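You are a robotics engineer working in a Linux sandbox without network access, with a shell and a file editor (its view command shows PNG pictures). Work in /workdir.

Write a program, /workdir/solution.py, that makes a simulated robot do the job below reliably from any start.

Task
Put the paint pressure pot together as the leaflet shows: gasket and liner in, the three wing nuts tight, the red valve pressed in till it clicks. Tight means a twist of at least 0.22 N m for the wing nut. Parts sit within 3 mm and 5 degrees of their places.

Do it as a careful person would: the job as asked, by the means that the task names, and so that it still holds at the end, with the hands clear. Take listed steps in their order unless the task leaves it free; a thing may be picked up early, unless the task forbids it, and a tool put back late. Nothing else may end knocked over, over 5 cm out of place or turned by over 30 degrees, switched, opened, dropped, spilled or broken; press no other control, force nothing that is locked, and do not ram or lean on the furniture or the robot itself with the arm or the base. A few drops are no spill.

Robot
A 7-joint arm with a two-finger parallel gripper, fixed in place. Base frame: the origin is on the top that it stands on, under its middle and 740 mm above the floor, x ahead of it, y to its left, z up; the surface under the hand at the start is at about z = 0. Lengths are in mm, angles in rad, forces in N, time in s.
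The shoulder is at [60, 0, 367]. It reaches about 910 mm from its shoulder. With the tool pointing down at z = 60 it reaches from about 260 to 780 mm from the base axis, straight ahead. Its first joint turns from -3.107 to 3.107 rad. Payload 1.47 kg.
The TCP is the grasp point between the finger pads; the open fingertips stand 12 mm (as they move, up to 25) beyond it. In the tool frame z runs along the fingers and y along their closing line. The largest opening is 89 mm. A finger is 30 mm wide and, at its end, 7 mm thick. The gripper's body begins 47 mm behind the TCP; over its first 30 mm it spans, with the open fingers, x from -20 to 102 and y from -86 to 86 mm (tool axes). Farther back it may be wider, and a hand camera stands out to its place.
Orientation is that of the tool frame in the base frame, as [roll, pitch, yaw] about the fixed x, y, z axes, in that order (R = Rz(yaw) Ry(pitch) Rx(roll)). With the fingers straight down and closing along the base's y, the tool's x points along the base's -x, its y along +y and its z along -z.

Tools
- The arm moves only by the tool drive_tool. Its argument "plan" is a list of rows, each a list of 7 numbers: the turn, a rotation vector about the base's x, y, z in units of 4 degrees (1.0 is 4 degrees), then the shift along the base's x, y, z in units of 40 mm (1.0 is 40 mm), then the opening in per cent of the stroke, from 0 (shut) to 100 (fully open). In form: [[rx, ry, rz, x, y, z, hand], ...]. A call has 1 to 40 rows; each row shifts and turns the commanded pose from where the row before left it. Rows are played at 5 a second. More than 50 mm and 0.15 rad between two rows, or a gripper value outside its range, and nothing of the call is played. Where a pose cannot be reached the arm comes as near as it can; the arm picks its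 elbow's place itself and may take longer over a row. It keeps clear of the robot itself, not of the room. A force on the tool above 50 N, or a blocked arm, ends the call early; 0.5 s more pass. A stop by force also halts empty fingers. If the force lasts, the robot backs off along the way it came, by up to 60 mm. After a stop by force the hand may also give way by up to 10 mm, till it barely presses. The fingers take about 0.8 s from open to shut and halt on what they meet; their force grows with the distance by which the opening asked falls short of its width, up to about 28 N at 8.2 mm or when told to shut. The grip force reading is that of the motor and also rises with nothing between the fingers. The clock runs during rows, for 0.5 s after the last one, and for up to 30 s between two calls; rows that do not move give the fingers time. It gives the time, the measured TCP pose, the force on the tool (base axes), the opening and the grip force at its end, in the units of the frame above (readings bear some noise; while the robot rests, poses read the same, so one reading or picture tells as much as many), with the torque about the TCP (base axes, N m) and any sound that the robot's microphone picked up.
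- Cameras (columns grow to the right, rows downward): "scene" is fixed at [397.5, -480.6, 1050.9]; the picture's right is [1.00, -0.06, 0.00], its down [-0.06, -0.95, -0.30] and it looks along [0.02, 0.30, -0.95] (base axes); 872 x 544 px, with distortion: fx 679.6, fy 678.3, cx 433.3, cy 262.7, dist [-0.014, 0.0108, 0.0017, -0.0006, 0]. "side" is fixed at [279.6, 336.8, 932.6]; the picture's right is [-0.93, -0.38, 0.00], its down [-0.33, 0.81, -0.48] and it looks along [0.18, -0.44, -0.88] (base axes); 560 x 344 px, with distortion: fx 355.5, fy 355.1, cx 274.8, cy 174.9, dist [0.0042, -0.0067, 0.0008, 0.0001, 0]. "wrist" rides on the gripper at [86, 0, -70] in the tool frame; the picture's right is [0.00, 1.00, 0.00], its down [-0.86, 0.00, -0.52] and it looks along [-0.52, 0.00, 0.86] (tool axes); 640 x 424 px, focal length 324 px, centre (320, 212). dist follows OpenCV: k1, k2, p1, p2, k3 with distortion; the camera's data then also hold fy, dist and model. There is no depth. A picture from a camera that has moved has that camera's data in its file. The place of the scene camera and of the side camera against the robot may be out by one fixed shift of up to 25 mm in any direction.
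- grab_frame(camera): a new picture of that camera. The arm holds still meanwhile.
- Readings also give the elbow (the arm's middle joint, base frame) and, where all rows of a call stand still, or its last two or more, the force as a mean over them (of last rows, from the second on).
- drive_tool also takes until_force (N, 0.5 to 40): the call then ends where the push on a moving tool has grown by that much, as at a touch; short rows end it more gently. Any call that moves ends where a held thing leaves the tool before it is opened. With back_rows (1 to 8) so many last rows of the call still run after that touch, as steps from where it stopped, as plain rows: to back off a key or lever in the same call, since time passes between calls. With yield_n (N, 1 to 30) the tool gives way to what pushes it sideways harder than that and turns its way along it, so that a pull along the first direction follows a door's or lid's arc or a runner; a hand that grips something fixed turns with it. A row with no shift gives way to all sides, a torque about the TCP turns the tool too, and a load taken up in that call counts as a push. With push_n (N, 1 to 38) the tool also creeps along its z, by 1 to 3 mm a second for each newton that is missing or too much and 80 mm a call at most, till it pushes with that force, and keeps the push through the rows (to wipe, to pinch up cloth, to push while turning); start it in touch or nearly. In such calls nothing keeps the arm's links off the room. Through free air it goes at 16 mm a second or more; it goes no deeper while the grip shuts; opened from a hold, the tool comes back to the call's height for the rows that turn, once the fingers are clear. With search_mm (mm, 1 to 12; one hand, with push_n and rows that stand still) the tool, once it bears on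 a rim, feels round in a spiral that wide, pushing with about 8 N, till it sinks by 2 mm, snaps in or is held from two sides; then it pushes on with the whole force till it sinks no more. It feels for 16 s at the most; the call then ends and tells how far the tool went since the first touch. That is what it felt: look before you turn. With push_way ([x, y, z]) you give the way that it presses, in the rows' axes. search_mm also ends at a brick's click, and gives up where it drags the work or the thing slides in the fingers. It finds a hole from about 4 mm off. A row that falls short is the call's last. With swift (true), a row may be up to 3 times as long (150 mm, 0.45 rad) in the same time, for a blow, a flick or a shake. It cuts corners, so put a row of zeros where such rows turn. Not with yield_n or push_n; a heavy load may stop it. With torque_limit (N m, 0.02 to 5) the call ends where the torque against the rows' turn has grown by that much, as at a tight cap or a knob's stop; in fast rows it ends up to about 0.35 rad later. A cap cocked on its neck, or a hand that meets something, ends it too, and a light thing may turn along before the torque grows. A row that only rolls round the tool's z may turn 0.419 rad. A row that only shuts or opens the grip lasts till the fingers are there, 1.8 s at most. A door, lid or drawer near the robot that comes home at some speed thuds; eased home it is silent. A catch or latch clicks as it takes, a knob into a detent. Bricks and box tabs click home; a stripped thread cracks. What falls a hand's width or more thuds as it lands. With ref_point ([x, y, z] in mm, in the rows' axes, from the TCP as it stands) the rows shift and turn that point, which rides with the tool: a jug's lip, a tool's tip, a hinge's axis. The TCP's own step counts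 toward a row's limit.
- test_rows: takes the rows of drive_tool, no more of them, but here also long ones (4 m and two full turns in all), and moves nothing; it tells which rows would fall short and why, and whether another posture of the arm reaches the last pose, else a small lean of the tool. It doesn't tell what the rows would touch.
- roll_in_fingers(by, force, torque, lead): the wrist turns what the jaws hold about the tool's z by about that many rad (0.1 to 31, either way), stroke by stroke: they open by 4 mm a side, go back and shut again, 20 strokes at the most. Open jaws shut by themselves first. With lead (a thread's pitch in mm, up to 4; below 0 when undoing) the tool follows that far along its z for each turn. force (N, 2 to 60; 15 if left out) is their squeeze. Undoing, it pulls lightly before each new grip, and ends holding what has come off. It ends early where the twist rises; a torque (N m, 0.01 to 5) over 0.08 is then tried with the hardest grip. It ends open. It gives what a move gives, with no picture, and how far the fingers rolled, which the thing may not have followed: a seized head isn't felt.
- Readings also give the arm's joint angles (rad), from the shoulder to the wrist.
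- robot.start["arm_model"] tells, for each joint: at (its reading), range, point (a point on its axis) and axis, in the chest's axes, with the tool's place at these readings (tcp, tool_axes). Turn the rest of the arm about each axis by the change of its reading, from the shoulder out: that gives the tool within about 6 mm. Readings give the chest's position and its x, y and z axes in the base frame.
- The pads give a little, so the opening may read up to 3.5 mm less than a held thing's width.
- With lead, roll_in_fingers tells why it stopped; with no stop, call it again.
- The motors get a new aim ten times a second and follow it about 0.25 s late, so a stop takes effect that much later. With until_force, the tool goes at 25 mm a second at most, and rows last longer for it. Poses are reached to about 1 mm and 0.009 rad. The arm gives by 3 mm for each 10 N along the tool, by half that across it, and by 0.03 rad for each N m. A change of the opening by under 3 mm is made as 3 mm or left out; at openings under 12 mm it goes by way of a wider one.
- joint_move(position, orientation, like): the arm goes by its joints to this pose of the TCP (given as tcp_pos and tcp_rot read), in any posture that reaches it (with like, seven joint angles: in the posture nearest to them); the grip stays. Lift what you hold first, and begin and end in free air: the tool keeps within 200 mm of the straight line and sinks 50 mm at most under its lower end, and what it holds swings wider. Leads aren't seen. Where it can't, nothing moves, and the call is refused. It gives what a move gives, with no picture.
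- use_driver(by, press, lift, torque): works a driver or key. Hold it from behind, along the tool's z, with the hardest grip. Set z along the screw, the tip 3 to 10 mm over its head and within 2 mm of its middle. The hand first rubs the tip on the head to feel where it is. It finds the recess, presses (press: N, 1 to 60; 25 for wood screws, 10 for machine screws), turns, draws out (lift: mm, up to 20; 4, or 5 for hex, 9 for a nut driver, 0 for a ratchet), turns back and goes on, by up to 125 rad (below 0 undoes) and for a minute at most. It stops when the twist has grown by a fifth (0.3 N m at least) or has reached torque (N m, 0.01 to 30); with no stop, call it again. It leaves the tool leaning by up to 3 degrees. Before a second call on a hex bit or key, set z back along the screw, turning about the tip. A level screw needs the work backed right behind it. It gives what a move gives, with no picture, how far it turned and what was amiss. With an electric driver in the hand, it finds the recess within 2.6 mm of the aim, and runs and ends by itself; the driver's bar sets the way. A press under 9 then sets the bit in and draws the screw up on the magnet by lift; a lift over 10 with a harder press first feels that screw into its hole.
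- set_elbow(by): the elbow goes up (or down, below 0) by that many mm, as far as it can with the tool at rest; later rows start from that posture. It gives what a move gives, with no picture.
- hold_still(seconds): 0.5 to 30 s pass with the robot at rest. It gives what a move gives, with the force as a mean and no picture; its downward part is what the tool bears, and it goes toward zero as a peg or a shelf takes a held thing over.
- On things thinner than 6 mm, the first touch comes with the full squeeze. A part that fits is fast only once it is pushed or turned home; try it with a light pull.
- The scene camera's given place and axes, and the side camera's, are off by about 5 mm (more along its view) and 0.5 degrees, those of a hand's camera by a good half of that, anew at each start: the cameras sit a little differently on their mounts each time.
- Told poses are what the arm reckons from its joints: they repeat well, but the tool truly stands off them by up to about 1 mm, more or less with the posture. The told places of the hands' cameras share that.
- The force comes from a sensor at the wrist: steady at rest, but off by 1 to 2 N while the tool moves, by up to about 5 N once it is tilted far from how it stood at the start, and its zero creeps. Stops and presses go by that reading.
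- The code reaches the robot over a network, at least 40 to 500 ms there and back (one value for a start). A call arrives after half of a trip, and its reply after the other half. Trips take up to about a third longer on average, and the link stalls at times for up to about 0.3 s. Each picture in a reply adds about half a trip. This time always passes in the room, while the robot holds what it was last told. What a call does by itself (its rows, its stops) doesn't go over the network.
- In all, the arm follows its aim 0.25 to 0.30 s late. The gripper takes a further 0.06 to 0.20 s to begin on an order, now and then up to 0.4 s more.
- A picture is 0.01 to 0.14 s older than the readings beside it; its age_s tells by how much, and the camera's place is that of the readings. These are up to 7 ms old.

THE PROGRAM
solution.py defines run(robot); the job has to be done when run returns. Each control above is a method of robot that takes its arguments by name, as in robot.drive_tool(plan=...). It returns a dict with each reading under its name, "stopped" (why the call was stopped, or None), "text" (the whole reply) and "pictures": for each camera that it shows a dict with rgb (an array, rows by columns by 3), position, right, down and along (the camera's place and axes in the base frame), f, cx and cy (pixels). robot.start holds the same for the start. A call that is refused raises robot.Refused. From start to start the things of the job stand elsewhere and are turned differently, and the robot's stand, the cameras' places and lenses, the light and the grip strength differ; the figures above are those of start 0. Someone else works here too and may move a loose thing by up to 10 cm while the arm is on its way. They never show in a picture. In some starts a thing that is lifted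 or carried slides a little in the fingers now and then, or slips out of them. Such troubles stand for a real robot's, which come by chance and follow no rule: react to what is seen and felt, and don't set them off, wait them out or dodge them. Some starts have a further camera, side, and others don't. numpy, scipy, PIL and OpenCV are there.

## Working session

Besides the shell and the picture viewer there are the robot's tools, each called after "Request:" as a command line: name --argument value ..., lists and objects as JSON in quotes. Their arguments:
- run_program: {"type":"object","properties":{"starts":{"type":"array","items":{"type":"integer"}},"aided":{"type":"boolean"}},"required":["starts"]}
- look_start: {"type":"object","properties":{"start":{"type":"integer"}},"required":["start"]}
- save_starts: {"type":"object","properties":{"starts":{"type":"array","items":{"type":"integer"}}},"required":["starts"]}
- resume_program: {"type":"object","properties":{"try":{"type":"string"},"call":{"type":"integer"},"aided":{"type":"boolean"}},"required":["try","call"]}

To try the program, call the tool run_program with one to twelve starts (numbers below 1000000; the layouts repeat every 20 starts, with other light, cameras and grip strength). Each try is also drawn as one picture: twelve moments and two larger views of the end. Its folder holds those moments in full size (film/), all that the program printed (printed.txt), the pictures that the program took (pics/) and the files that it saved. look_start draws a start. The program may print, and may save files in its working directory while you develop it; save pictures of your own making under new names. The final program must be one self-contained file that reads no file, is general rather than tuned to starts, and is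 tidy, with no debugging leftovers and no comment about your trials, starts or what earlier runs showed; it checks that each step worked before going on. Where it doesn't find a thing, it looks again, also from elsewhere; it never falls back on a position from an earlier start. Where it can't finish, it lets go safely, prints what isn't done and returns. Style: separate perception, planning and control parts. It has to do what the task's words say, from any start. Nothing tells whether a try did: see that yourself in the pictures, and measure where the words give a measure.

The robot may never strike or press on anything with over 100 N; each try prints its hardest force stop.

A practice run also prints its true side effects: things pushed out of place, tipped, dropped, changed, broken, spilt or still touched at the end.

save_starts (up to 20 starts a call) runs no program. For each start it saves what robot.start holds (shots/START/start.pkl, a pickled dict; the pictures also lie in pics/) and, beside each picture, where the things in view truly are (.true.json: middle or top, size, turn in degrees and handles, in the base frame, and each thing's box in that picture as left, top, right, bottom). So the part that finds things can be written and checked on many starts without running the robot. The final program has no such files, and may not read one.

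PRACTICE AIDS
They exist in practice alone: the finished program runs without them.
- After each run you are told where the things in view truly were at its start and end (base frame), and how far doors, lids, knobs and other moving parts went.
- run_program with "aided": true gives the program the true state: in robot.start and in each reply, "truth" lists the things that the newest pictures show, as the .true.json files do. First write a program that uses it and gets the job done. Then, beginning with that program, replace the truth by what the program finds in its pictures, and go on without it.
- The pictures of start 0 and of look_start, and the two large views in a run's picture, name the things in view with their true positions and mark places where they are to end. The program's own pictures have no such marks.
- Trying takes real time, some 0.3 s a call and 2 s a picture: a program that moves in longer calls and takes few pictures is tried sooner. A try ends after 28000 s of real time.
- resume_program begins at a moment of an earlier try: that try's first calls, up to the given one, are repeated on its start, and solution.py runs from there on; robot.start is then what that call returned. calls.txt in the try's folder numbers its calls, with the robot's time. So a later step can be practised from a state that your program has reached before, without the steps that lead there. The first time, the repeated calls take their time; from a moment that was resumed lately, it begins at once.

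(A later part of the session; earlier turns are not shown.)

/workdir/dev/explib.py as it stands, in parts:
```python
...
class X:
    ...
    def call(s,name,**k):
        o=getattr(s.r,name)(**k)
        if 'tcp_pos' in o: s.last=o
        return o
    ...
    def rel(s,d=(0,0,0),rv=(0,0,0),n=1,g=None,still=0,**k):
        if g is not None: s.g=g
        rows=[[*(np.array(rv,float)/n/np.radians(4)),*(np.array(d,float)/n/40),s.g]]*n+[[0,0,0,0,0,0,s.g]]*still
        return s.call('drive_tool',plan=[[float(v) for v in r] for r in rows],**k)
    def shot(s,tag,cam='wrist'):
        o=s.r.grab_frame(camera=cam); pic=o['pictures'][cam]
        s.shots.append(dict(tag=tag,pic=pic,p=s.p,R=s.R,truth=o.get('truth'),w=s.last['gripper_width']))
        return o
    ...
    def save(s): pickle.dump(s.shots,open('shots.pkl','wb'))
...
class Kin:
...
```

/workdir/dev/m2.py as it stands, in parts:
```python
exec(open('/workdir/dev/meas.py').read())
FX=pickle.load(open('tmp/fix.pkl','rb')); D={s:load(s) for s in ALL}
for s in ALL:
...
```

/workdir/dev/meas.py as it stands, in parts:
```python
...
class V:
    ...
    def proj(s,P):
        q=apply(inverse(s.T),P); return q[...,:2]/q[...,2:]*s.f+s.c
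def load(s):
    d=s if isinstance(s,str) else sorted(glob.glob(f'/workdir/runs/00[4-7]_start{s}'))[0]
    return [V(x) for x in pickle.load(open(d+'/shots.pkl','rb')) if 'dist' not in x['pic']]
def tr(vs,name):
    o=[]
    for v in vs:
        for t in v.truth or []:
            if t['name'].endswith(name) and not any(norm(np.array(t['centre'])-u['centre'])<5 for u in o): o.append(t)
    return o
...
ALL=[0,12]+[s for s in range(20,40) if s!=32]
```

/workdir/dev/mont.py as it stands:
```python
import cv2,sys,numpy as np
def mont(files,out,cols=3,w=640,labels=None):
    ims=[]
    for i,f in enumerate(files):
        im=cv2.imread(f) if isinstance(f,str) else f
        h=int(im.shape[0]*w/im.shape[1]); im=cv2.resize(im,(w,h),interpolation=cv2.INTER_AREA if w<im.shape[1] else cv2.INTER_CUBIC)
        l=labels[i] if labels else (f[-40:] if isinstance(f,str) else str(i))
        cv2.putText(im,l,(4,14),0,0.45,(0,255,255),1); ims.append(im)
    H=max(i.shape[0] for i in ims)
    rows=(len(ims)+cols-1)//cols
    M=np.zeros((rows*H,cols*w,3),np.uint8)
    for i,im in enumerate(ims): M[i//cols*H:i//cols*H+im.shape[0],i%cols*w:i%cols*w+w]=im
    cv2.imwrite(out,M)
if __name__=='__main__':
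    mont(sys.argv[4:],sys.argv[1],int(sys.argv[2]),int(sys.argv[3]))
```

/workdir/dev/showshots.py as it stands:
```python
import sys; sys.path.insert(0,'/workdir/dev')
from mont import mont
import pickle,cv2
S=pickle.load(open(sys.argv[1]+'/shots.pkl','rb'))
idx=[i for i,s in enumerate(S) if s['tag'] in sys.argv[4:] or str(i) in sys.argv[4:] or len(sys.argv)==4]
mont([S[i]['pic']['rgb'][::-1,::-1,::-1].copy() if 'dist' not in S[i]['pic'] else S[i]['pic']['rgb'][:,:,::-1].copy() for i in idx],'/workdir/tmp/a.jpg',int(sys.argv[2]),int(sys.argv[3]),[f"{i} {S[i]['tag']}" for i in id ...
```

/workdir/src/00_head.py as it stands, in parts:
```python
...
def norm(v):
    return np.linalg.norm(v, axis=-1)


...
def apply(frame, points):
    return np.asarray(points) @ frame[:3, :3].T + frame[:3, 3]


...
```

Request:
resume_program --try "014_start0" --call 221 --aided true

```text
start 0: the program ran to its end; ended at 282 s after 19 calls; force stops 0; side effects: none; picture: runs/015_start0/film.png
truly, at the start (base frame, mm): blue pressure pot middle [475.0, -151.0, 68.0], turned -3.0 degrees; black gasket middle [283.0, 136.0, 20.0], turned -57.0 degrees; white liner cup middle [305.0, -96.0, 46.0], turned 152.0 degrees; pot lid middle [713.0, -247.0, 70.0], turned -32.0 degrees; red relief valve middle [568.0, -270.0, 20.0], turned 96.0 degrees; wing nut middle [779.0, -321.0, 20.0], turned 147.0 degrees; wing nut middle [643.0, -335.0, 20.0], turned -160.0 degrees; wing nut middle [704.0, -386.0, 20.0], turned 33.0 degrees; paint pot leaflet middle [732.0, 47.0, 133.0], turned -50.0 degrees
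truly, at the end (base frame, mm): blue pressure pot middle [475.0, -151.0, 68.0], turned -3.0 degrees; black gasket middle [475.0, -151.0, 95.0], turned -62.0 degrees; pot lid middle [476.0, -141.0, 89.0], turned -3.0 degrees; red relief valve middle [568.0, -270.0, 20.0], turned 96.0 degrees; wing nut middle [779.0, -321.0, 20.0], turned 147.0 degrees; wing nut middle [523.0, -183.0, 132.0], turned 59.0 degrees; wing nut middle [704.0, -386.0, 20.0], turned 33.0 degrees; lid board middle [688.0, -288.0, 39.0], turned -32.0 degrees; paint pot leaflet middle [732.0, 47.0, 133.0], turned -50.0 degrees
elbow', "joints allow a turn about the tool's z of", 'chest position', 'chest axes', 'truth', 'pictures']
press 270.3 [523.3, -183.0, 147.4] [3.136, 0.002, -1.735] F [-8.0, 2.9, 14.5] M [0.13, 0.18, -0.01] w 16.8 27.9 ['mean force: [-7.57, 3.2, 14.74]']
['stopped', 'text', 'time_s', 'tcp_pos', 'tcp_rot', 'ft_force', 'mean force', 'moment', 'gripper_width', 'grip_force', 'joint angles', 'elbow', "joints allow a turn about the tool's z of", 'chest position', 'chest axes', 'truth', 'pictures']
press 271.6 [523.4, -183.0, 147.4] [3.136, 0.002, -1.735] F [-8.5, 3.7, 17.1] M [0.06, 0.17, 0.01] w 16.8 28.1 ['mean force: [-8.42, 3.66, 16.8]']
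['stopped', 'text', 'time_s', 'tcp_pos', 'tcp_rot', 'ft_force', 'mean force', 'moment', 'gripper_width', 'grip_force', 'joint angles', 'elbow', "joints allow a turn about the tool's z of", 'chest position', 'chest axes', 'truth', 'pictures']
press 272.8 [523.4, -183.0, 147.4] [3.136, 0.002, -1.735] F [-9.8, 4.3, 19.3] M [0.06, 0.18, -0.02] w 16.8 27.6 ['mean force: [-9.47, 4.1, 19.0]']
['stopped', 'text', 'time_s', 'tcp_pos', 'tcp_rot', 'ft_force', 'mean force', 'moment', 'gripper_width', 'grip_force', 'joint angles', 'elbow', "joints allow a turn about the tool's z of", 'chest position', 'chest axes', 'truth', 'pictures']
press 274.0 [523.5, -183.0, 147.3] [3.135, 0.001, -1.735] F [-10.9, 4.6, 21.6] M [0.1, 0.24, 0.0] w 16.8 27.7 ['mean force: [-10.23, 4.41, 20.63]']
['stopped', 'text', 'time_s', 'tcp_pos', 'tcp_rot', 'ft_force', 'mean force', 'moment', 'gripper_width', 'grip_force', 'joint angles', 'elbow', "joints allow a turn about the tool's z of", 'chest position', 'chest axes', 'truth', 'pictures']
  TRUE [([475.0, -151.0, 68.0], -3.0, 0, [0.0, 136.0]), ([476.0, -141.0, 89.0], -3.0, 0, [31.0, 147.0])]
up 276.0 [523.4, -183.0, 147.4] [3.136, 0.002, -1.735] F [-1.9, 0.9, 4.1] M [0.06, 0.07, 0.0] w 16.8 28.0 ['mean force: [-2.07, 0.83, 4.16]']
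up 277.6 [523.4, -183.0, 147.4] [3.136, 0.002, -1.733] F [1.2, -0.5, -1.6] M [0.02, -0.01, 0.0] w 16.8 27.4 ['mean force: [1.09, -0.6, -1.32]']
  TRUE [([475.0, -151.0, 68.0], -3.0, 0, [0.0, 136.0]), ([476.0, -141.0, 89.0], -3.0, 0, [31.0, 147.0])]
  TRUE [([475.0, -151.0, 68.0], -3.0, 0, [0.0, 136.0]), ([476.0, -141.0, 89.0], -3.0, 0, [31.0, 147.0])]
over 282.1 [522.8, -182.7, 229.9] -1.959 [0.1, -0.1, -1.0] 0.01 44.0 1.588  []
  TRUE [([475.0, -151.0, 68.0], -3.0, 0, [0.0, 136.0]), ([476.0, -141.0, 89.0], -3.0, 0, [31.0, 147.0]), ([523.0, -183.0, 132.0], 59.0, 0, [120.0, 143.0])]
```

```bash
cd /workdir && tail -3 runs/014_start0/calls.txt
```

```text
350 399.4 s drive_tool
351 400.6 s drive_tool
352 400.7 s grab_frame
```

Request:
resume_program --try "014_start0" --call 352 --aided true

```text
start 0: the program ran to its end; ended at 423 s after 19 calls; force stops 0; side effects: none; picture: runs/016_start0/film.png
truly, at the start (base frame, mm): blue pressure pot middle [475.0, -151.0, 68.0], turned -3.0 degrees; black gasket middle [283.0, 136.0, 20.0], turned -57.0 degrees; white liner cup middle [305.0, -96.0, 46.0], turned 152.0 degrees; pot lid middle [713.0, -247.0, 70.0], turned -32.0 degrees; red relief valve middle [568.0, -270.0, 20.0], turned 96.0 degrees; wing nut middle [779.0, -321.0, 20.0], turned 147.0 degrees; wing nut middle [643.0, -335.0, 20.0], turned -160.0 degrees; wing nut middle [704.0, -386.0, 20.0], turned 33.0 degrees; paint pot leaflet middle [732.0, 47.0, 133.0], turned -50.0 degrees
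truly, at the end (base frame, mm): blue pressure pot middle [475.0, -151.0, 68.0], turned -3.0 degrees; black gasket middle [475.0, -151.0, 95.0], turned -62.0 degrees; pot lid middle [475.0, -141.0, 89.0], turned -3.0 degrees; red relief valve middle [475.0, -151.0, 156.0], turned 96.0 degrees; wing nut middle [779.0, -321.0, 20.0], turned 147.0 degrees; wing nut middle [523.0, -183.0, 130.0], turned 41.0 degrees; wing nut middle [704.0, -386.0, 20.0], turned 33.0 degrees; lid board middle [688.0, -288.0, 39.0], turned -32.0 degrees; paint pot leaflet middle [732.0, 47.0, 133.0], turned -50.0 degrees
01] F [-5.8, 1.9, 23.2] M [0.01, 0.14, 0.0] w 19.5 27.7 ['mean force: [-5.87, 1.85, 23.21]']
['stopped', 'text', 'time_s', 'tcp_pos', 'tcp_rot', 'ft_force', 'mean force', 'moment', 'gripper_width', 'grip_force', 'joint angles', 'elbow', "joints allow a turn about the tool's z of", 'chest position', 'chest axes', 'truth', 'pictures']
press 410.7 [476.1, -151.7, 178.1] [-3.138, -0.007, -0.701] F [-6.0, 2.2, 23.0] M [0.0, 0.14, 0.01] w 19.5 28.0 ['mean force: [-6.03, 2.07, 23.13]']
['stopped', 'text', 'time_s', 'tcp_pos', 'tcp_rot', 'ft_force', 'mean force', 'moment', 'gripper_width', 'grip_force', 'joint angles', 'elbow', "joints allow a turn about the tool's z of", 'chest position', 'chest axes', 'truth', 'pictures']
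press 411.9 [476.4, -152.0, 177.1] [-3.136, -0.009, -0.7] F [-4.4, 1.7, 23.5] M [0.01, 0.12, 0.01] w 19.5 27.7 ['mean force: [-4.32, 1.76, 23.33]']
['stopped', 'text', 'time_s', 'tcp_pos', 'tcp_rot', 'ft_force', 'mean force', 'moment', 'gripper_width', 'grip_force', 'joint angles', 'elbow', "joints allow a turn about the tool's z of", 'chest position', 'chest axes', 'truth', 'pictures']
press 413.1 [476.6, -152.1, 176.1] [-3.136, -0.009, -0.7] F [-4.4, 1.8, 23.6] M [0.02, 0.12, 0.01] w 19.5 28.2 ['mean force: [-4.28, 1.79, 23.49]']
['stopped', 'text', 'time_s', 'tcp_pos', 'tcp_rot', 'ft_force', 'mean force', 'moment', 'gripper_width', 'grip_force', 'joint angles', 'elbow', "joints allow a turn about the tool's z of", 'chest position', 'chest axes', 'truth', 'pictures']
  TRUE [([475.0, -151.0, 68.0], -3.0, 0, [0.0, 136.0]), ([476.0, -141.0, 89.0], -3.0, 0, [31.0, 147.0]), ([476.0, -151.0, 156.0], 96.0, 1, [136.0, 176.0])]
up 415.1 [476.3, -151.8, 176.1] [-3.136, -0.011, -0.7] F [4.2, -1.4, 5.7] M [-0.05, -0.1, 0.02] w 19.5 28.3 ['mean force: [4.03, -1.36, 6.05]']
up 416.7 [476.2, -151.8, 176.2] [-3.136, -0.009, -0.7] F [7.3, -2.7, -0.5] M [-0.05, -0.14, 0.04] w 19.5 28.0 ['mean force: [7.42, -2.71, -0.66]']
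  TRUE [([475.0, -151.0, 68.0], -3.0, 0, [0.0, 136.0]), ([475.0, -141.0, 89.0], -3.0, 0, [31.0, 148.0]), ([475.0, -151.0, 156.0], 96.0, 0, [136.0, 176.0])]
  TRUE [([475.0, -151.0, 68.0], -3.0, 0, [0.0, 136.0]), ([475.0, -141.0, 89.0], -3.0, 1, [30.0, 148.0]), ([475.0, -151.0, 156.0], 96.0, 1, [136.0, 177.0])]
over 422.6 [523.3, -182.3, 230.0] -1.959 [0.0, -0.3, -0.4] 0.01 44.5 1.583  []
  TRUE [([475.0, -151.0, 68.0], -3.0, 0, [0.0, 136.0]), ([475.0, -141.0, 89.0], -3.0, 1, [30.0, 148.0]), ([523.0, -183.0, 130.0], 41.0, 0, [119.0, 142.0])]
```

```bash
cd /workdir && grep -v "^\['stopped'" runs/016_start0/printed.txt | head -8 | cut -c1-300; grep "^\['stopped'" runs/016_start0/printed.txt | sort | uniq -c | cut -c1-400; tail -2 runs/016_start0/calls.txt; python3 dev/showshots.py runs/016_start0 2 640
```

```text
press 402.0 [475.3, -151.3, 182.0] [-3.138, 0.0, -0.7] F [-5.0, 2.9, 18.4] M [0.12, 0.19, 0.01] w 19.5 27.9 ['mean force: [-5.12, 2.91, 18.59]']
press 403.2 [475.8, -151.6, 181.8] [-3.138, -0.002, -0.7] F [-5.5, 2.9, 19.7] M [0.05, 0.19, 0.01] w 19.5 27.7 ['mean force: [-5.68, 2.92, 19.91]']
press 404.5 [475.9, -151.6, 181.6] [-3.138, -0.004, -0.702] F [-4.4, 1.6, 19.4] M [0.05, 0.21, 0.01] w 19.5 28.1 ['mean force: [-4.52, 1.64, 19.58]']
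press 405.7 [475.5, -151.6, 180.6] [-3.138, -0.007, -0.701] F [-5.5, 2.2, 20.3] M [-0.02, 0.11, 0.0] w 19.5 27.7 ['mean force: [-5.39, 2.15, 20.32]', 'heard: snap']
press 406.9 [475.6, -151.6, 180.6] [-3.138, -0.007, -0.701] F [-5.9, 2.1, 22.1] M [0.0, 0.15, -0.01] w 19.5 28.1 ['mean force: [-5.91, 2.13, 21.89]']
press 408.2 [475.7, -151.7, 180.1] [-3.138, -0.007, -0.701] F [-6.1, 2.1, 23.2] M [0.02, 0.16, 0.0] w 19.5 28.4 ['mean force: [-6.13, 2.09, 23.08]']
press 409.4 [476.0, -151.7, 178.6] [-3.138, -0.007, -0.701] F [-5.8, 1.9, 23.2] M [0.01, 0.14, 0.0] w 19.5 27.7 ['mean force: [-5.87, 1.85, 23.21]']
press 410.7 [476.1, -151.7, 178.1] [-3.138, -0.007, -0.701] F [-6.0, 2.2, 23.0] M [0.0, 0.14, 0.01] w 19.5 28.0 ['mean force: [-6.03, 2.07, 23.13]']
      1 ['stopped', 'text', 'time_s', 'tcp_pos', 'tcp_rot', 'ft_force', 'mean force', 'moment', 'gripper_width', 'grip_force', 'joint angles', 'elbow', "joints allow a turn about the tool's z of", 'chest position', 'chest axes', 'heard', 'truth', 'pictures']
      9 ['stopped', 'text', 'time_s', 'tcp_pos', 'tcp_rot', 'ft_force', 'mean force', 'moment', 'gripper_width', 'grip_force', 'joint angles', 'elbow', "joints allow a turn about the tool's z of", 'chest position', 'chest axes', 'truth', 'pictures']
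370 422.6 s joint_move
371 422.6 s grab_frame
```

View /workdir/tmp/a.jpg

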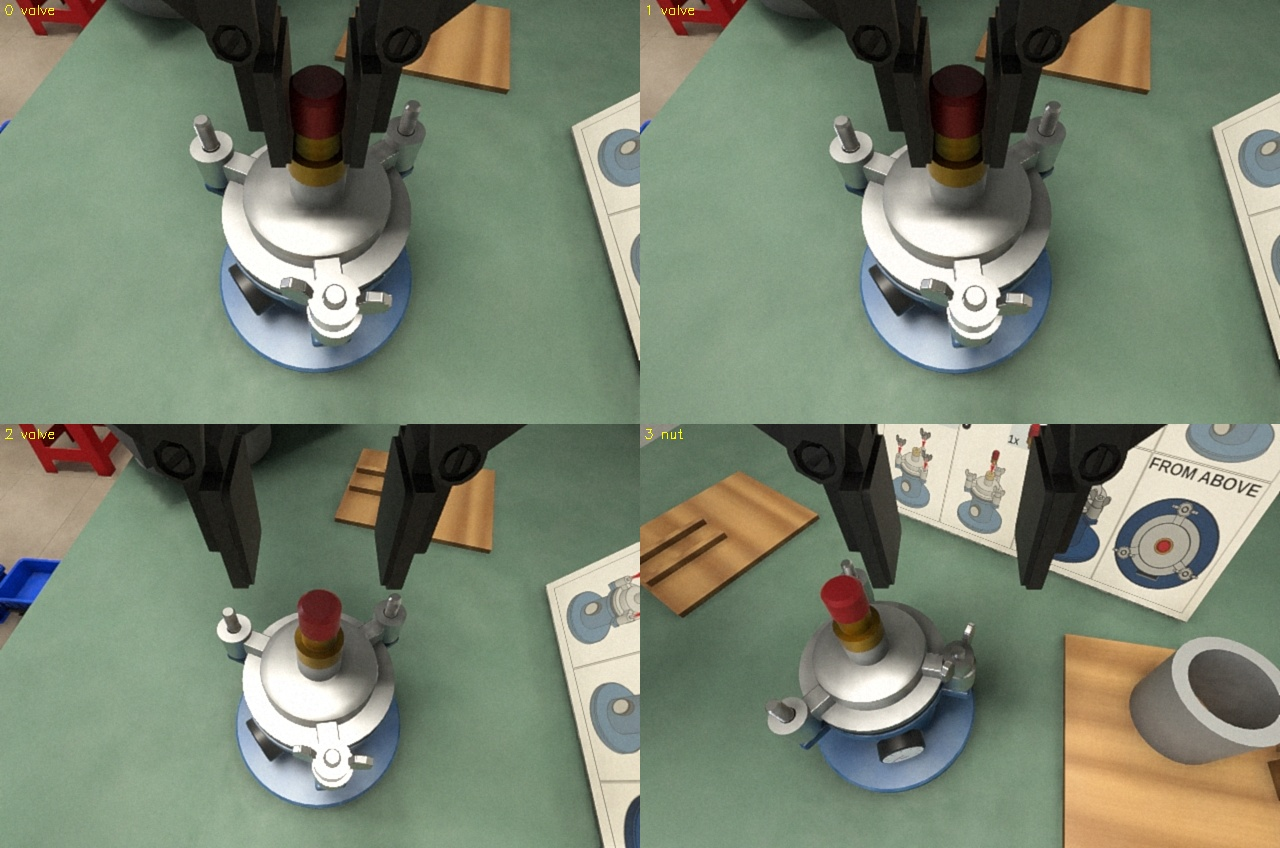

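```bash
cd /workdir && cat dev/explib.py > solution.py && cat >> solution.py <<'EOF'
def run(robot):
    np.set_printoptions(suppress=True)
    x=X(robot); rad=np.radians; x.g=55; K=Kin(pickle.load(open('/workdir/shots/0/start.pkl','rb')))
    def tru(n,cam='wrist'):
        o=x.shot(n,cam); print('  TRUE',[(t['centre'],t['yaw'],t['tilt'],t['foot_top_z']) for t in o['truth'] if t['name'].endswith((n,'pot','lid')) and t['centre'][2]>50])
    def sh(t): o=x.last; print(t,o['time_s'],o['tcp_pos'],o['tcp_rot'][2],o['ft_force'],o['moment'][2],o['gripper_width'],o['joint angles'][6],(o['stopped'] or '')[:50],o.get('heard',''))
    x.rel([0,0,-83.5],[0,0,np.pi-0.09],n=22); x.rel(g=0); done=False
    for k in range(3):
        if k: x.rel(g=55); x.rel([0,0,0],[0,0,np.pi],n=10); x.rel(g=0); x.call('hold_still',seconds=0.5); sh('grip')
        for i in range(20):
            x.rel(rv=[0,0,-np.pi/20],n=2); h=x.last.get('heard'); x.call('hold_still',seconds=0.5); sh('tight %s'%h)
            if i%5==4: tru('nut')
            if x.last['moment'][2]>0.7: done=True; break
        if done: break
    tru('nut')
    x.rel(g=55); sh('open'); x.rel([0,0,60],n=3); tru('nut')
    x.save()
EOF
```

```text
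(no output)
```

Request:
resume_program --try "016_start0" --call 371 --aided true

```text
start 0: the program ran to its end; ended at 489 s after 58 calls; force stops 0; side effects: none; picture: runs/017_start0/film.png
truly, at the start (base frame, mm): blue pressure pot middle [475.0, -151.0, 68.0], turned -3.0 degrees; black gasket middle [283.0, 136.0, 20.0], turned -57.0 degrees; white liner cup middle [305.0, -96.0, 46.0], turned 152.0 degrees; pot lid middle [713.0, -247.0, 70.0], turned -32.0 degrees; red relief valve middle [568.0, -270.0, 20.0], turned 96.0 degrees; wing nut middle [779.0, -321.0, 20.0], turned 147.0 degrees; wing nut middle [643.0, -335.0, 20.0], turned -160.0 degrees; wing nut middle [704.0, -386.0, 20.0], turned 33.0 degrees; paint pot leaflet middle [732.0, 47.0, 133.0], turned -50.0 degrees
truly, at the end (base frame, mm): blue pressure pot middle [476.0, -155.0, 68.0], turned -8.0 degrees; black gasket middle [475.0, -154.0, 95.0], turned -66.0 degrees; pot lid middle [477.0, -143.0, 92.0], turned -7.0 degrees; red relief valve middle [479.0, -156.0, 159.0], turned 91.0 degrees; wing nut middle [779.0, -321.0, 20.0], turned 147.0 degrees; wing nut middle [522.0, -190.0, 130.0], turned -100.0 degrees; wing nut middle [704.0, -386.0, 20.0], turned 33.0 degrees; lid board middle [688.0, -288.0, 39.0], turned -32.0 degrees; paint pot leaflet middle [732.0, 47.0, 133.0], turned -50.0 degrees; gasket board middle [321.0, 161.0, 9.0], turned -57.0 degrees
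  
  TRUE [([475.0, -151.0, 68.0], -3.0, 0, [0.0, 136.0]), ([475.0, -140.0, 90.0], -3.0, 2, [30.0, 151.0]), ([523.0, -183.0, 130.0], -4.0, 0, [119.0, 142.0])]
tight None 443.5 [522.9, -182.9, 145.6] 0.16 [1.1, -0.7, -4.1] 0.09 16.8 -0.44  
tight None 445.6 [522.9, -182.9, 145.5] 0.003 [1.3, -0.6, -4.5] 0.07 16.8 -0.297  
tight None 447.8 [522.8, -182.9, 145.6] -0.155 [0.4, -0.4, -3.6] 0.16 16.8 -0.15  
tight None 449.9 [522.8, -182.9, 145.9] -0.311 [0.2, -0.4, -1.1] 0.18 17.2 -0.005  
tight None 452.0 [522.7, -182.9, 146.2] -0.471 [0.2, -0.2, -0.8] 0.13 18.0 0.143  
  TRUE [([475.0, -151.0, 68.0], -3.0, 0, [0.0, 136.0]), ([475.0, -140.0, 91.0], -3.0, 3, [29.0, 153.0]), ([523.0, -183.0, 130.0], -34.0, 0, [118.0, 142.0])]
tight None 454.2 [522.5, -182.8, 146.5] -0.625 [0.6, -0.5, -0.9] 0.01 18.0 0.284  
tight None 456.3 [522.8, -182.7, 147.0] -0.789 [-2.7, 0.0, -0.7] 0.0 17.5 0.433  
tight None 459.2 [523.1, -183.0, 147.2] -0.941 [-0.4, 0.3, -0.5] -0.03 16.8 0.572  
tight None 462.1 [523.1, -183.1, 147.2] -1.098 [-1.3, 0.3, 2.4] 0.12 16.8 0.719  
tight None 464.2 [523.1, -183.1, 147.1] -1.253 [-0.6, 0.1, 2.0] 0.17 16.8 0.862  
  TRUE [([475.0, -151.0, 68.0], -3.0, 0, [0.0, 136.0]), ([474.0, -140.0, 92.0], -3.0, 4, [29.0, 155.0]), ([523.0, -183.0, 130.0], -49.0, 0, [118.0, 141.0])]
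tight None 466.6 [523.1, -183.1, 147.1] -1.412 [-1.0, 0.3, 2.4] 0.22 16.8 1.009  
tight None 468.7 [523.1, -183.1, 147.1] -1.562 [-0.9, 0.3, 2.6] 0.3 16.8 1.168  
tight None 470.9 [523.1, -183.1, 147.1] -1.717 [-1.0, 0.2, 2.7] 0.44 17.2 1.309  
tight None 473.0 [523.1, -183.1, 147.1] -1.874 [-1.0, 0.0, 2.8] 0.51 17.2 1.452  
tight None 475.2 [523.1, -183.1, 147.1] -2.026 [-1.4, -0.7, 2.7] 0.58 17.2 1.59  
  TRUE [([475.0, -151.0, 68.0], -4.0, 0, [0.0, 136.0]), ([475.0, -140.0, 92.0], -3.0, 4, [29.0, 155.0]), ([523.0, -183.0, 130.0], -92.0, 0, [118.0, 141.0])]
grip 481.8 [524.5, -186.3, 147.1] 1.105 [3.4, -3.9, -0.6] 0.11 16.8 -1.304  
tight None 483.9 [524.4, -185.7, 147.1] 0.962 [3.6, -4.4, -0.7] 0.48 19.2 -1.171  
tight None 486.1 [524.2, -185.7, 147.1] 0.81 [3.0, -4.9, -0.5] 0.74 20.8 -1.031  
  TRUE [([476.0, -155.0, 68.0], -8.0, 0, [0.0, 136.0]), ([477.0, -143.0, 92.0], -7.0, 4, [29.0, 156.0]), ([522.0, -190.0, 130.0], -100.0, 0, [118.0, 141.0])]
open 487.9 [527.9, -189.2, 150.8] 0.808 [6.5, -5.2, 1.7] 0.04 47.5 -1.037  
  TRUE [([476.0, -155.0, 68.0], -8.0, 0, [0.0, 136.0]), ([477.0, -143.0, 92.0], -7.0, 4, [29.0, 156.0]), ([522.0, -190.0, 130.0], -100.0, 0, [118.0, 141.0])]
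```

```bash
cd /workdir && cut -c1-200 runs/017_start0/printed.txt | head -60
```

```text
tight None 432.0 [522.9, -182.9, 145.7] 0.942 [1.5, -0.8, -0.8] 0.05 16.8 -1.155  
tight None 434.9 [522.9, -182.9, 145.6] 0.786 [1.6, -1.1, -3.9] 0.05 16.8 -1.014  
tight None 437.0 [522.9, -182.9, 145.6] 0.63 [0.9, -0.7, -3.9] 0.04 16.8 -0.871  
tight None 439.1 [522.9, -182.9, 145.6] 0.471 [1.1, -0.9, -4.1] 0.07 16.8 -0.726  
tight None 441.3 [522.9, -183.0, 145.6] 0.316 [1.0, -0.9, -4.1] 0.1 16.8 -0.585  
  TRUE [([475.0, -151.0, 68.0], -3.0, 0, [0.0, 136.0]), ([475.0, -140.0, 90.0], -3.0, 2, [30.0, 151.0]), ([523.0, -183.0, 130.0], -4.0, 0, [119.0, 142.0])]
tight None 443.5 [522.9, -182.9, 145.6] 0.16 [1.1, -0.7, -4.1] 0.09 16.8 -0.44  
tight None 445.6 [522.9, -182.9, 145.5] 0.003 [1.3, -0.6, -4.5] 0.07 16.8 -0.297  
tight None 447.8 [522.8, -182.9, 145.6] -0.155 [0.4, -0.4, -3.6] 0.16 16.8 -0.15  
tight None 449.9 [522.8, -182.9, 145.9] -0.311 [0.2, -0.4, -1.1] 0.18 17.2 -0.005  
tight None 452.0 [522.7, -182.9, 146.2] -0.471 [0.2, -0.2, -0.8] 0.13 18.0 0.143  
  TRUE [([475.0, -151.0, 68.0], -3.0, 0, [0.0, 136.0]), ([475.0, -140.0, 91.0], -3.0, 3, [29.0, 153.0]), ([523.0, -183.0, 130.0], -34.0, 0, [118.0, 142.0])]
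tight None 454.2 [522.5, -182.8, 146.5] -0.625 [0.6, -0.5, -0.9] 0.01 18.0 0.284  
tight None 456.3 [522.8, -182.7, 147.0] -0.789 [-2.7, 0.0, -0.7] 0.0 17.5 0.433  
tight None 459.2 [523.1, -183.0, 147.2] -0.941 [-0.4, 0.3, -0.5] -0.03 16.8 0.572  
tight None 462.1 [523.1, -183.1, 147.2] -1.098 [-1.3, 0.3, 2.4] 0.12 16.8 0.719  
tight None 464.2 [523.1, -183.1, 147.1] -1.253 [-0.6, 0.1, 2.0] 0.17 16.8 0.862  
  TRUE [([475.0, -151.0, 68.0], -3.0, 0, [0.0, 136.0]), ([474.0, -140.0, 92.0], -3.0, 4, [29.0, 155.0]), ([523.0, -183.0, 130.0], -49.0, 0, [118.0, 141.0])]
tight None 466.6 [523.1, -183.1, 147.1] -1.412 [-1.0, 0.3, 2.4] 0.22 16.8 1.009  
tight None 468.7 [523.1, -183.1, 147.1] -1.562 [-0.9, 0.3, 2.6] 0.3 16.8 1.168  
tight None 470.9 [523.1, -183.1, 147.1] -1.717 [-1.0, 0.2, 2.7] 0.44 17.2 1.309  
tight None 473.0 [523.1, -183.1, 147.1] -1.874 [-1.0, 0.0, 2.8] 0.51 17.2 1.452  
tight None 475.2 [523.1, -183.1, 147.1] -2.026 [-1.4, -0.7, 2.7] 0.58 17.2 1.59  
  TRUE [([475.0, -151.0, 68.0], -4.0, 0, [0.0, 136.0]), ([475.0, -140.0, 92.0], -3.0, 4, [29.0, 155.0]), ([523.0, -183.0, 130.0], -92.0, 0, [118.0, 141.0])]
grip 481.8 [524.5, -186.3, 147.1] 1.105 [3.4, -3.9, -0.6] 0.11 16.8 -1.304  
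tight None 483.9 [524.4, -185.7, 147.1] 0.962 [3.6, -4.4, -0.7] 0.48 19.2 -1.171  
tight None 486.1 [524.2, -185.7, 147.1] 0.81 [3.0, -4.9, -0.5] 0.74 20.8 -1.031  
  TRUE [([476.0, -155.0, 68.0], -8.0, 0, [0.0, 136.0]), ([477.0, -143.0, 92.0], -7.0, 4, [29.0, 156.0]), ([522.0, -190.0, 130.0], -100.0, 0, [118.0, 141.0])]
open 487.9 [527.9, -189.2, 150.8] 0.808 [6.5, -5.2, 1.7] 0.04 47.5 -1.037  
  TRUE [([476.0, -155.0, 68.0], -8.0, 0, [0.0, 136.0]), ([477.0, -143.0, 92.0], -7.0, 4, [29.0, 156.0]), ([522.0, -190.0, 130.0], -100.0, 0, [118.0, 141.0])]
```

```bash
cd /workdir && cat > tmp/v.py <<'EOF'
import sys; sys.path.insert(0,'dev')
from meas import *
ims=[];lab=[]
for s in ALL:
    vs=load(s); t=tr(vs,'lid')[0]; sv=[v for v in vs if v.tag=='survey']
    v=min(sv,key=lambda v:norm(v.proj(np.array(t['centre']))-[320,170]))
    ims.append(v.rgb[::-1,::-1,::-1].copy()); lab.append(str(s))
mont(ims,'tmp/a.jpg',4,480,lab)
EOF
python3 tmp/v.py
```

```text
Traceback (most recent call last):
  File "/workdir/tmp/v.py", line 6, in <module>
    v=min(sv,key=lambda v:norm(v.proj(np.array(t['centre']))-[320,170]))
ValueError: min() iterable argument is empty
```

View /workdir/tmp/a.jpg

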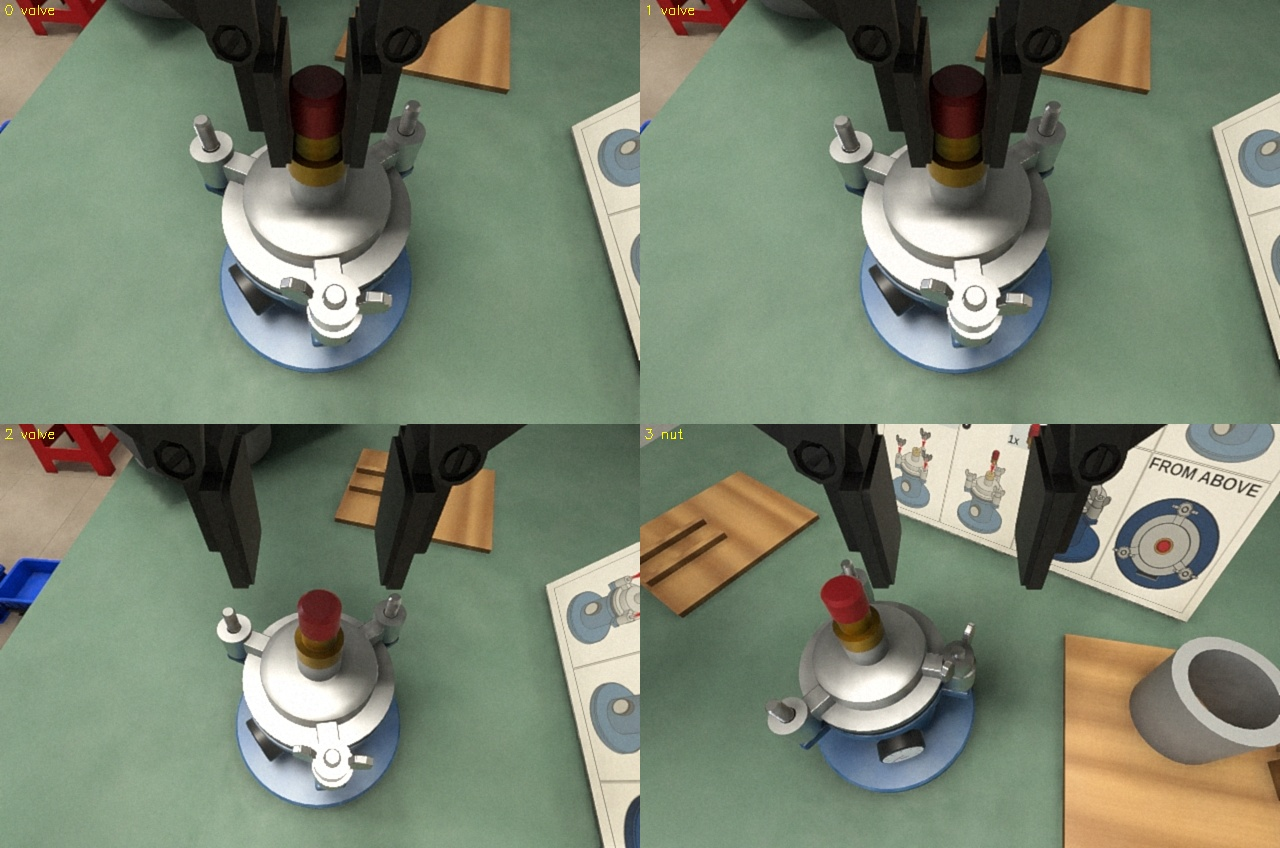

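```bash
cd /workdir && cat > tmp/v.py <<'EOF'
import sys; sys.path.insert(0,'dev')
from meas import *
ims=[];lab=[]
for s in ALL:
    vs=load(s); t=tr(vs,'lid')[0]; sv=vs[:9]
    if s in (0,12,20): print([v.tag for v in vs])
    v=min(sv,key=lambda v:norm(v.proj(np.array(t['centre']))-[320,170]))
    ims.append(v.rgb[::-1,::-1,::-1].copy()); lab.append(str(s))
mont(ims[1:],'tmp/a.jpg',4,480,lab[1:])
EOF
python3 tmp/v.py
```

```text
['leaf', 'leafL', 'leafR', 'pot', 'pot', 'pot', 'pot', 'pot', 'lid', 'lid', 'lid', 'nut', 'nut', 'nut', 'valve', 'valve', 'cup', 'gasket', 'gasket', 'base']
['survey', 'survey', 'survey', 'survey', 'survey', 'survey', 'survey', 'survey', 'survey', 'cup', 'cup', 'lid', 'lid', 'lid', 'lid', 'pot', 'pot', 'pot', 'pot', 'pot', 'valve', 'valve', 'nut', 'nut', 'nut', 'nut', 'nut', 'nut']
['survey', 'survey', 'survey', 'survey', 'survey', 'survey', 'survey', 'survey', 'survey', 'gasket', 'gasket', 'cup', 'cup', 'pot', 'pot', 'pot', 'pot', 'pot', 'lid', 'lid', 'lid', 'lid', 'nut', 'nut', 'valve', 'valve', 'nut', 'nut', 'nut', 'nut']
```

View /workdir/tmp/a.jpg

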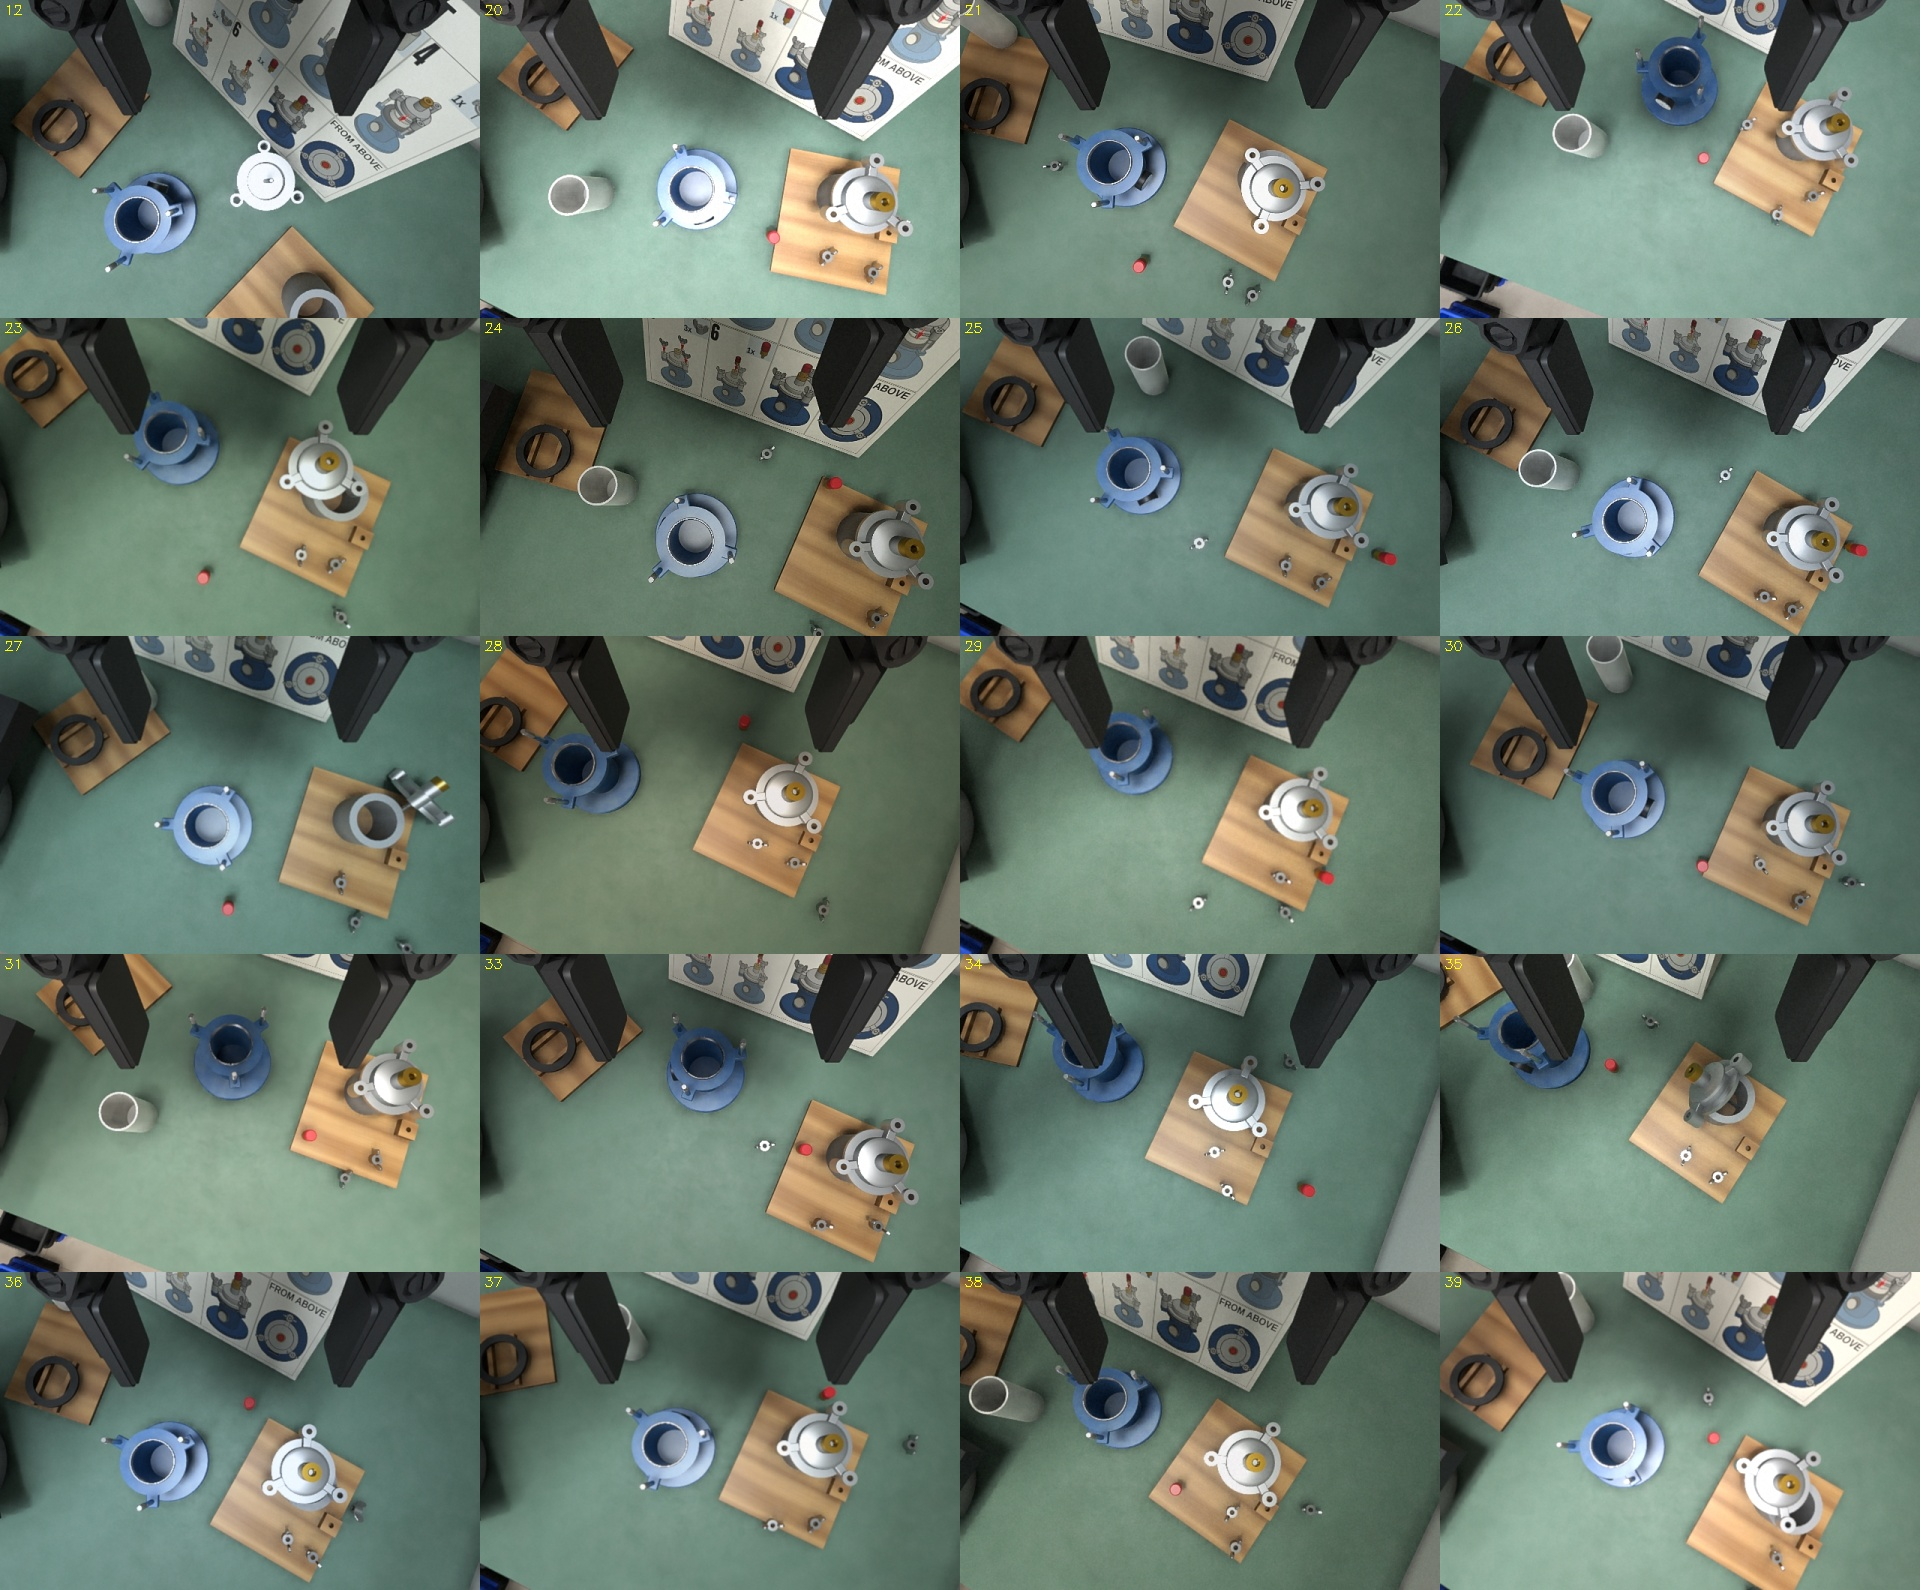

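```bash
cd /workdir && cat > tmp/v.py <<'EOF'
import sys; sys.path.insert(0,'dev')
from meas import *
FIX=pickle.load(open('tmp/fix.pkl','rb'))
ims=[]
def rect(v,f,a,b,k,step):
    A,B=np.meshgrid(np.arange(*a,1/k),np.arange(*b,1/k)); uv=v.proj(f(A,B)).astype(np.float32)
    im=cv2.remap(v.rgb[:,:,::-1].copy(),uv[...,0],uv[...,1],cv2.INTER_CUBIC); im=(255*(im/255.)**0.5).astype(np.uint8)
    for x in range(a[0],a[1],step): cv2.line(im,(int((x-a[0])*k),0),(int((x-a[0])*k),2000),(255,0,255) if x else (0,255,255),1); cv2.putText(im,str(x),(int((x-a[0])*k),30),0,0.35,(0,255,255))
    for x in range(b[0],b[1],step): cv2.line(im,(0,int((x-b[0])*k)),(2000,int((x-b[0])*k)),(255,0,255) if x else (0,255,255),1); cv2.putText(im,str(x),(0,int((x-b[0])*k)),0,0.35,(0,255,255))
    return im
for v in [load('runs/016_start0')[0],load('runs/016_start0')[2],load(0)[5]]:
    v.fix=FIX[0]
    ims.append(rect(v,lambda A,B:apply(v.tool,np.stack([A*0+15,A,B],-1)),(-20,90),(-70,40),5.5,10))
for s in (21,38,39):
    vs=load(s); v=vs[4]; v.fix=FIX[s]
    ims.append(rect(v,lambda A,B:np.stack([A,-B,A*0+100],-1),(-100,400),(-250,250),1.21,50))
mont(ims,'tmp/a.jpg',3,605)
EOF
python3 tmp/v.py
```

```text
(no output)
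```

View /workdir/tmp/a.jpg

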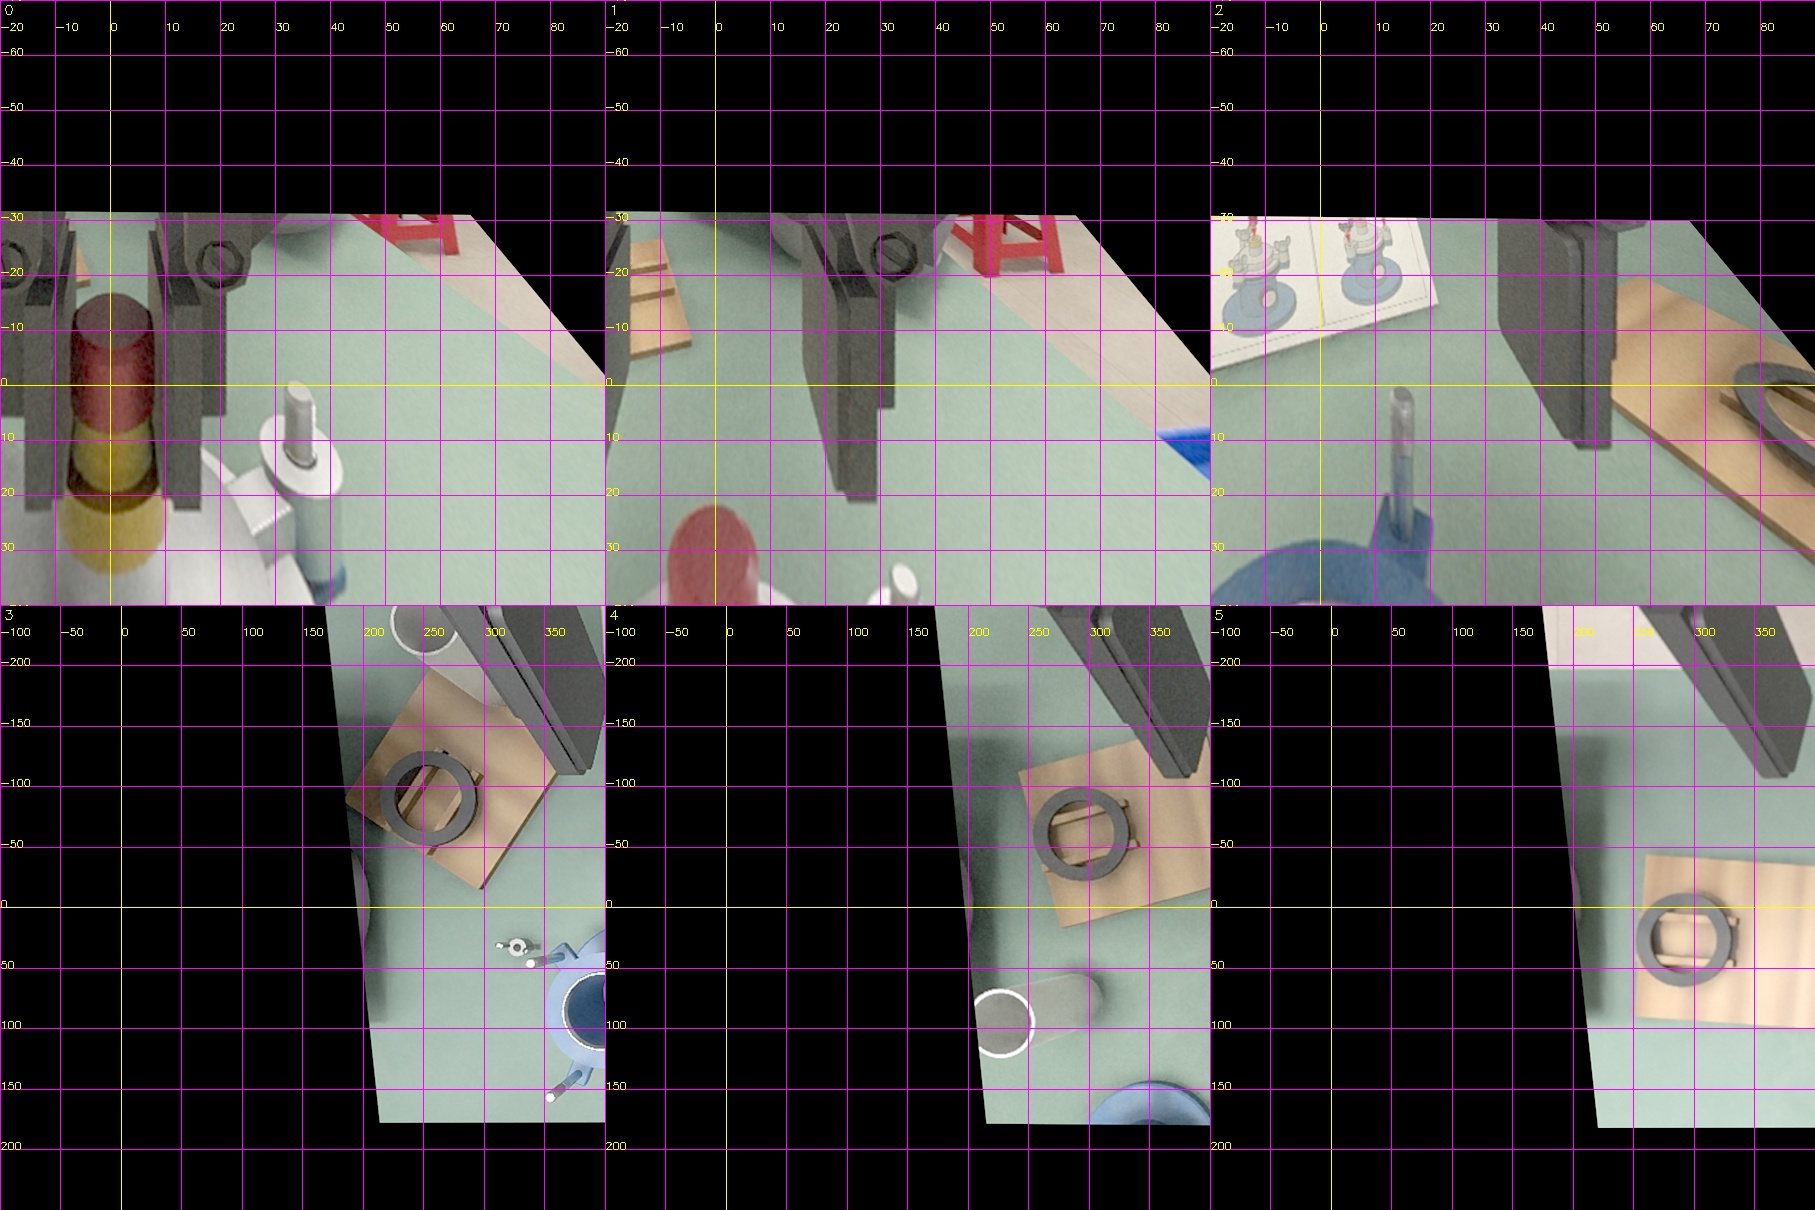

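```bash
cd /workdir && python3 dev/mont.py tmp/b.jpg 3 640 shots/1/pics/*scene.png shots/21/pics/*scene.png shots/18/pics/*scene.png shots/19/pics/*scene.png shots/16/pics/*scene.png shots/4/pics/*scene.png shots/12/pics/*scene.png shots/7/pics/*scene.png shots/27/pics/*scene.png
```

```text
(no output)
```

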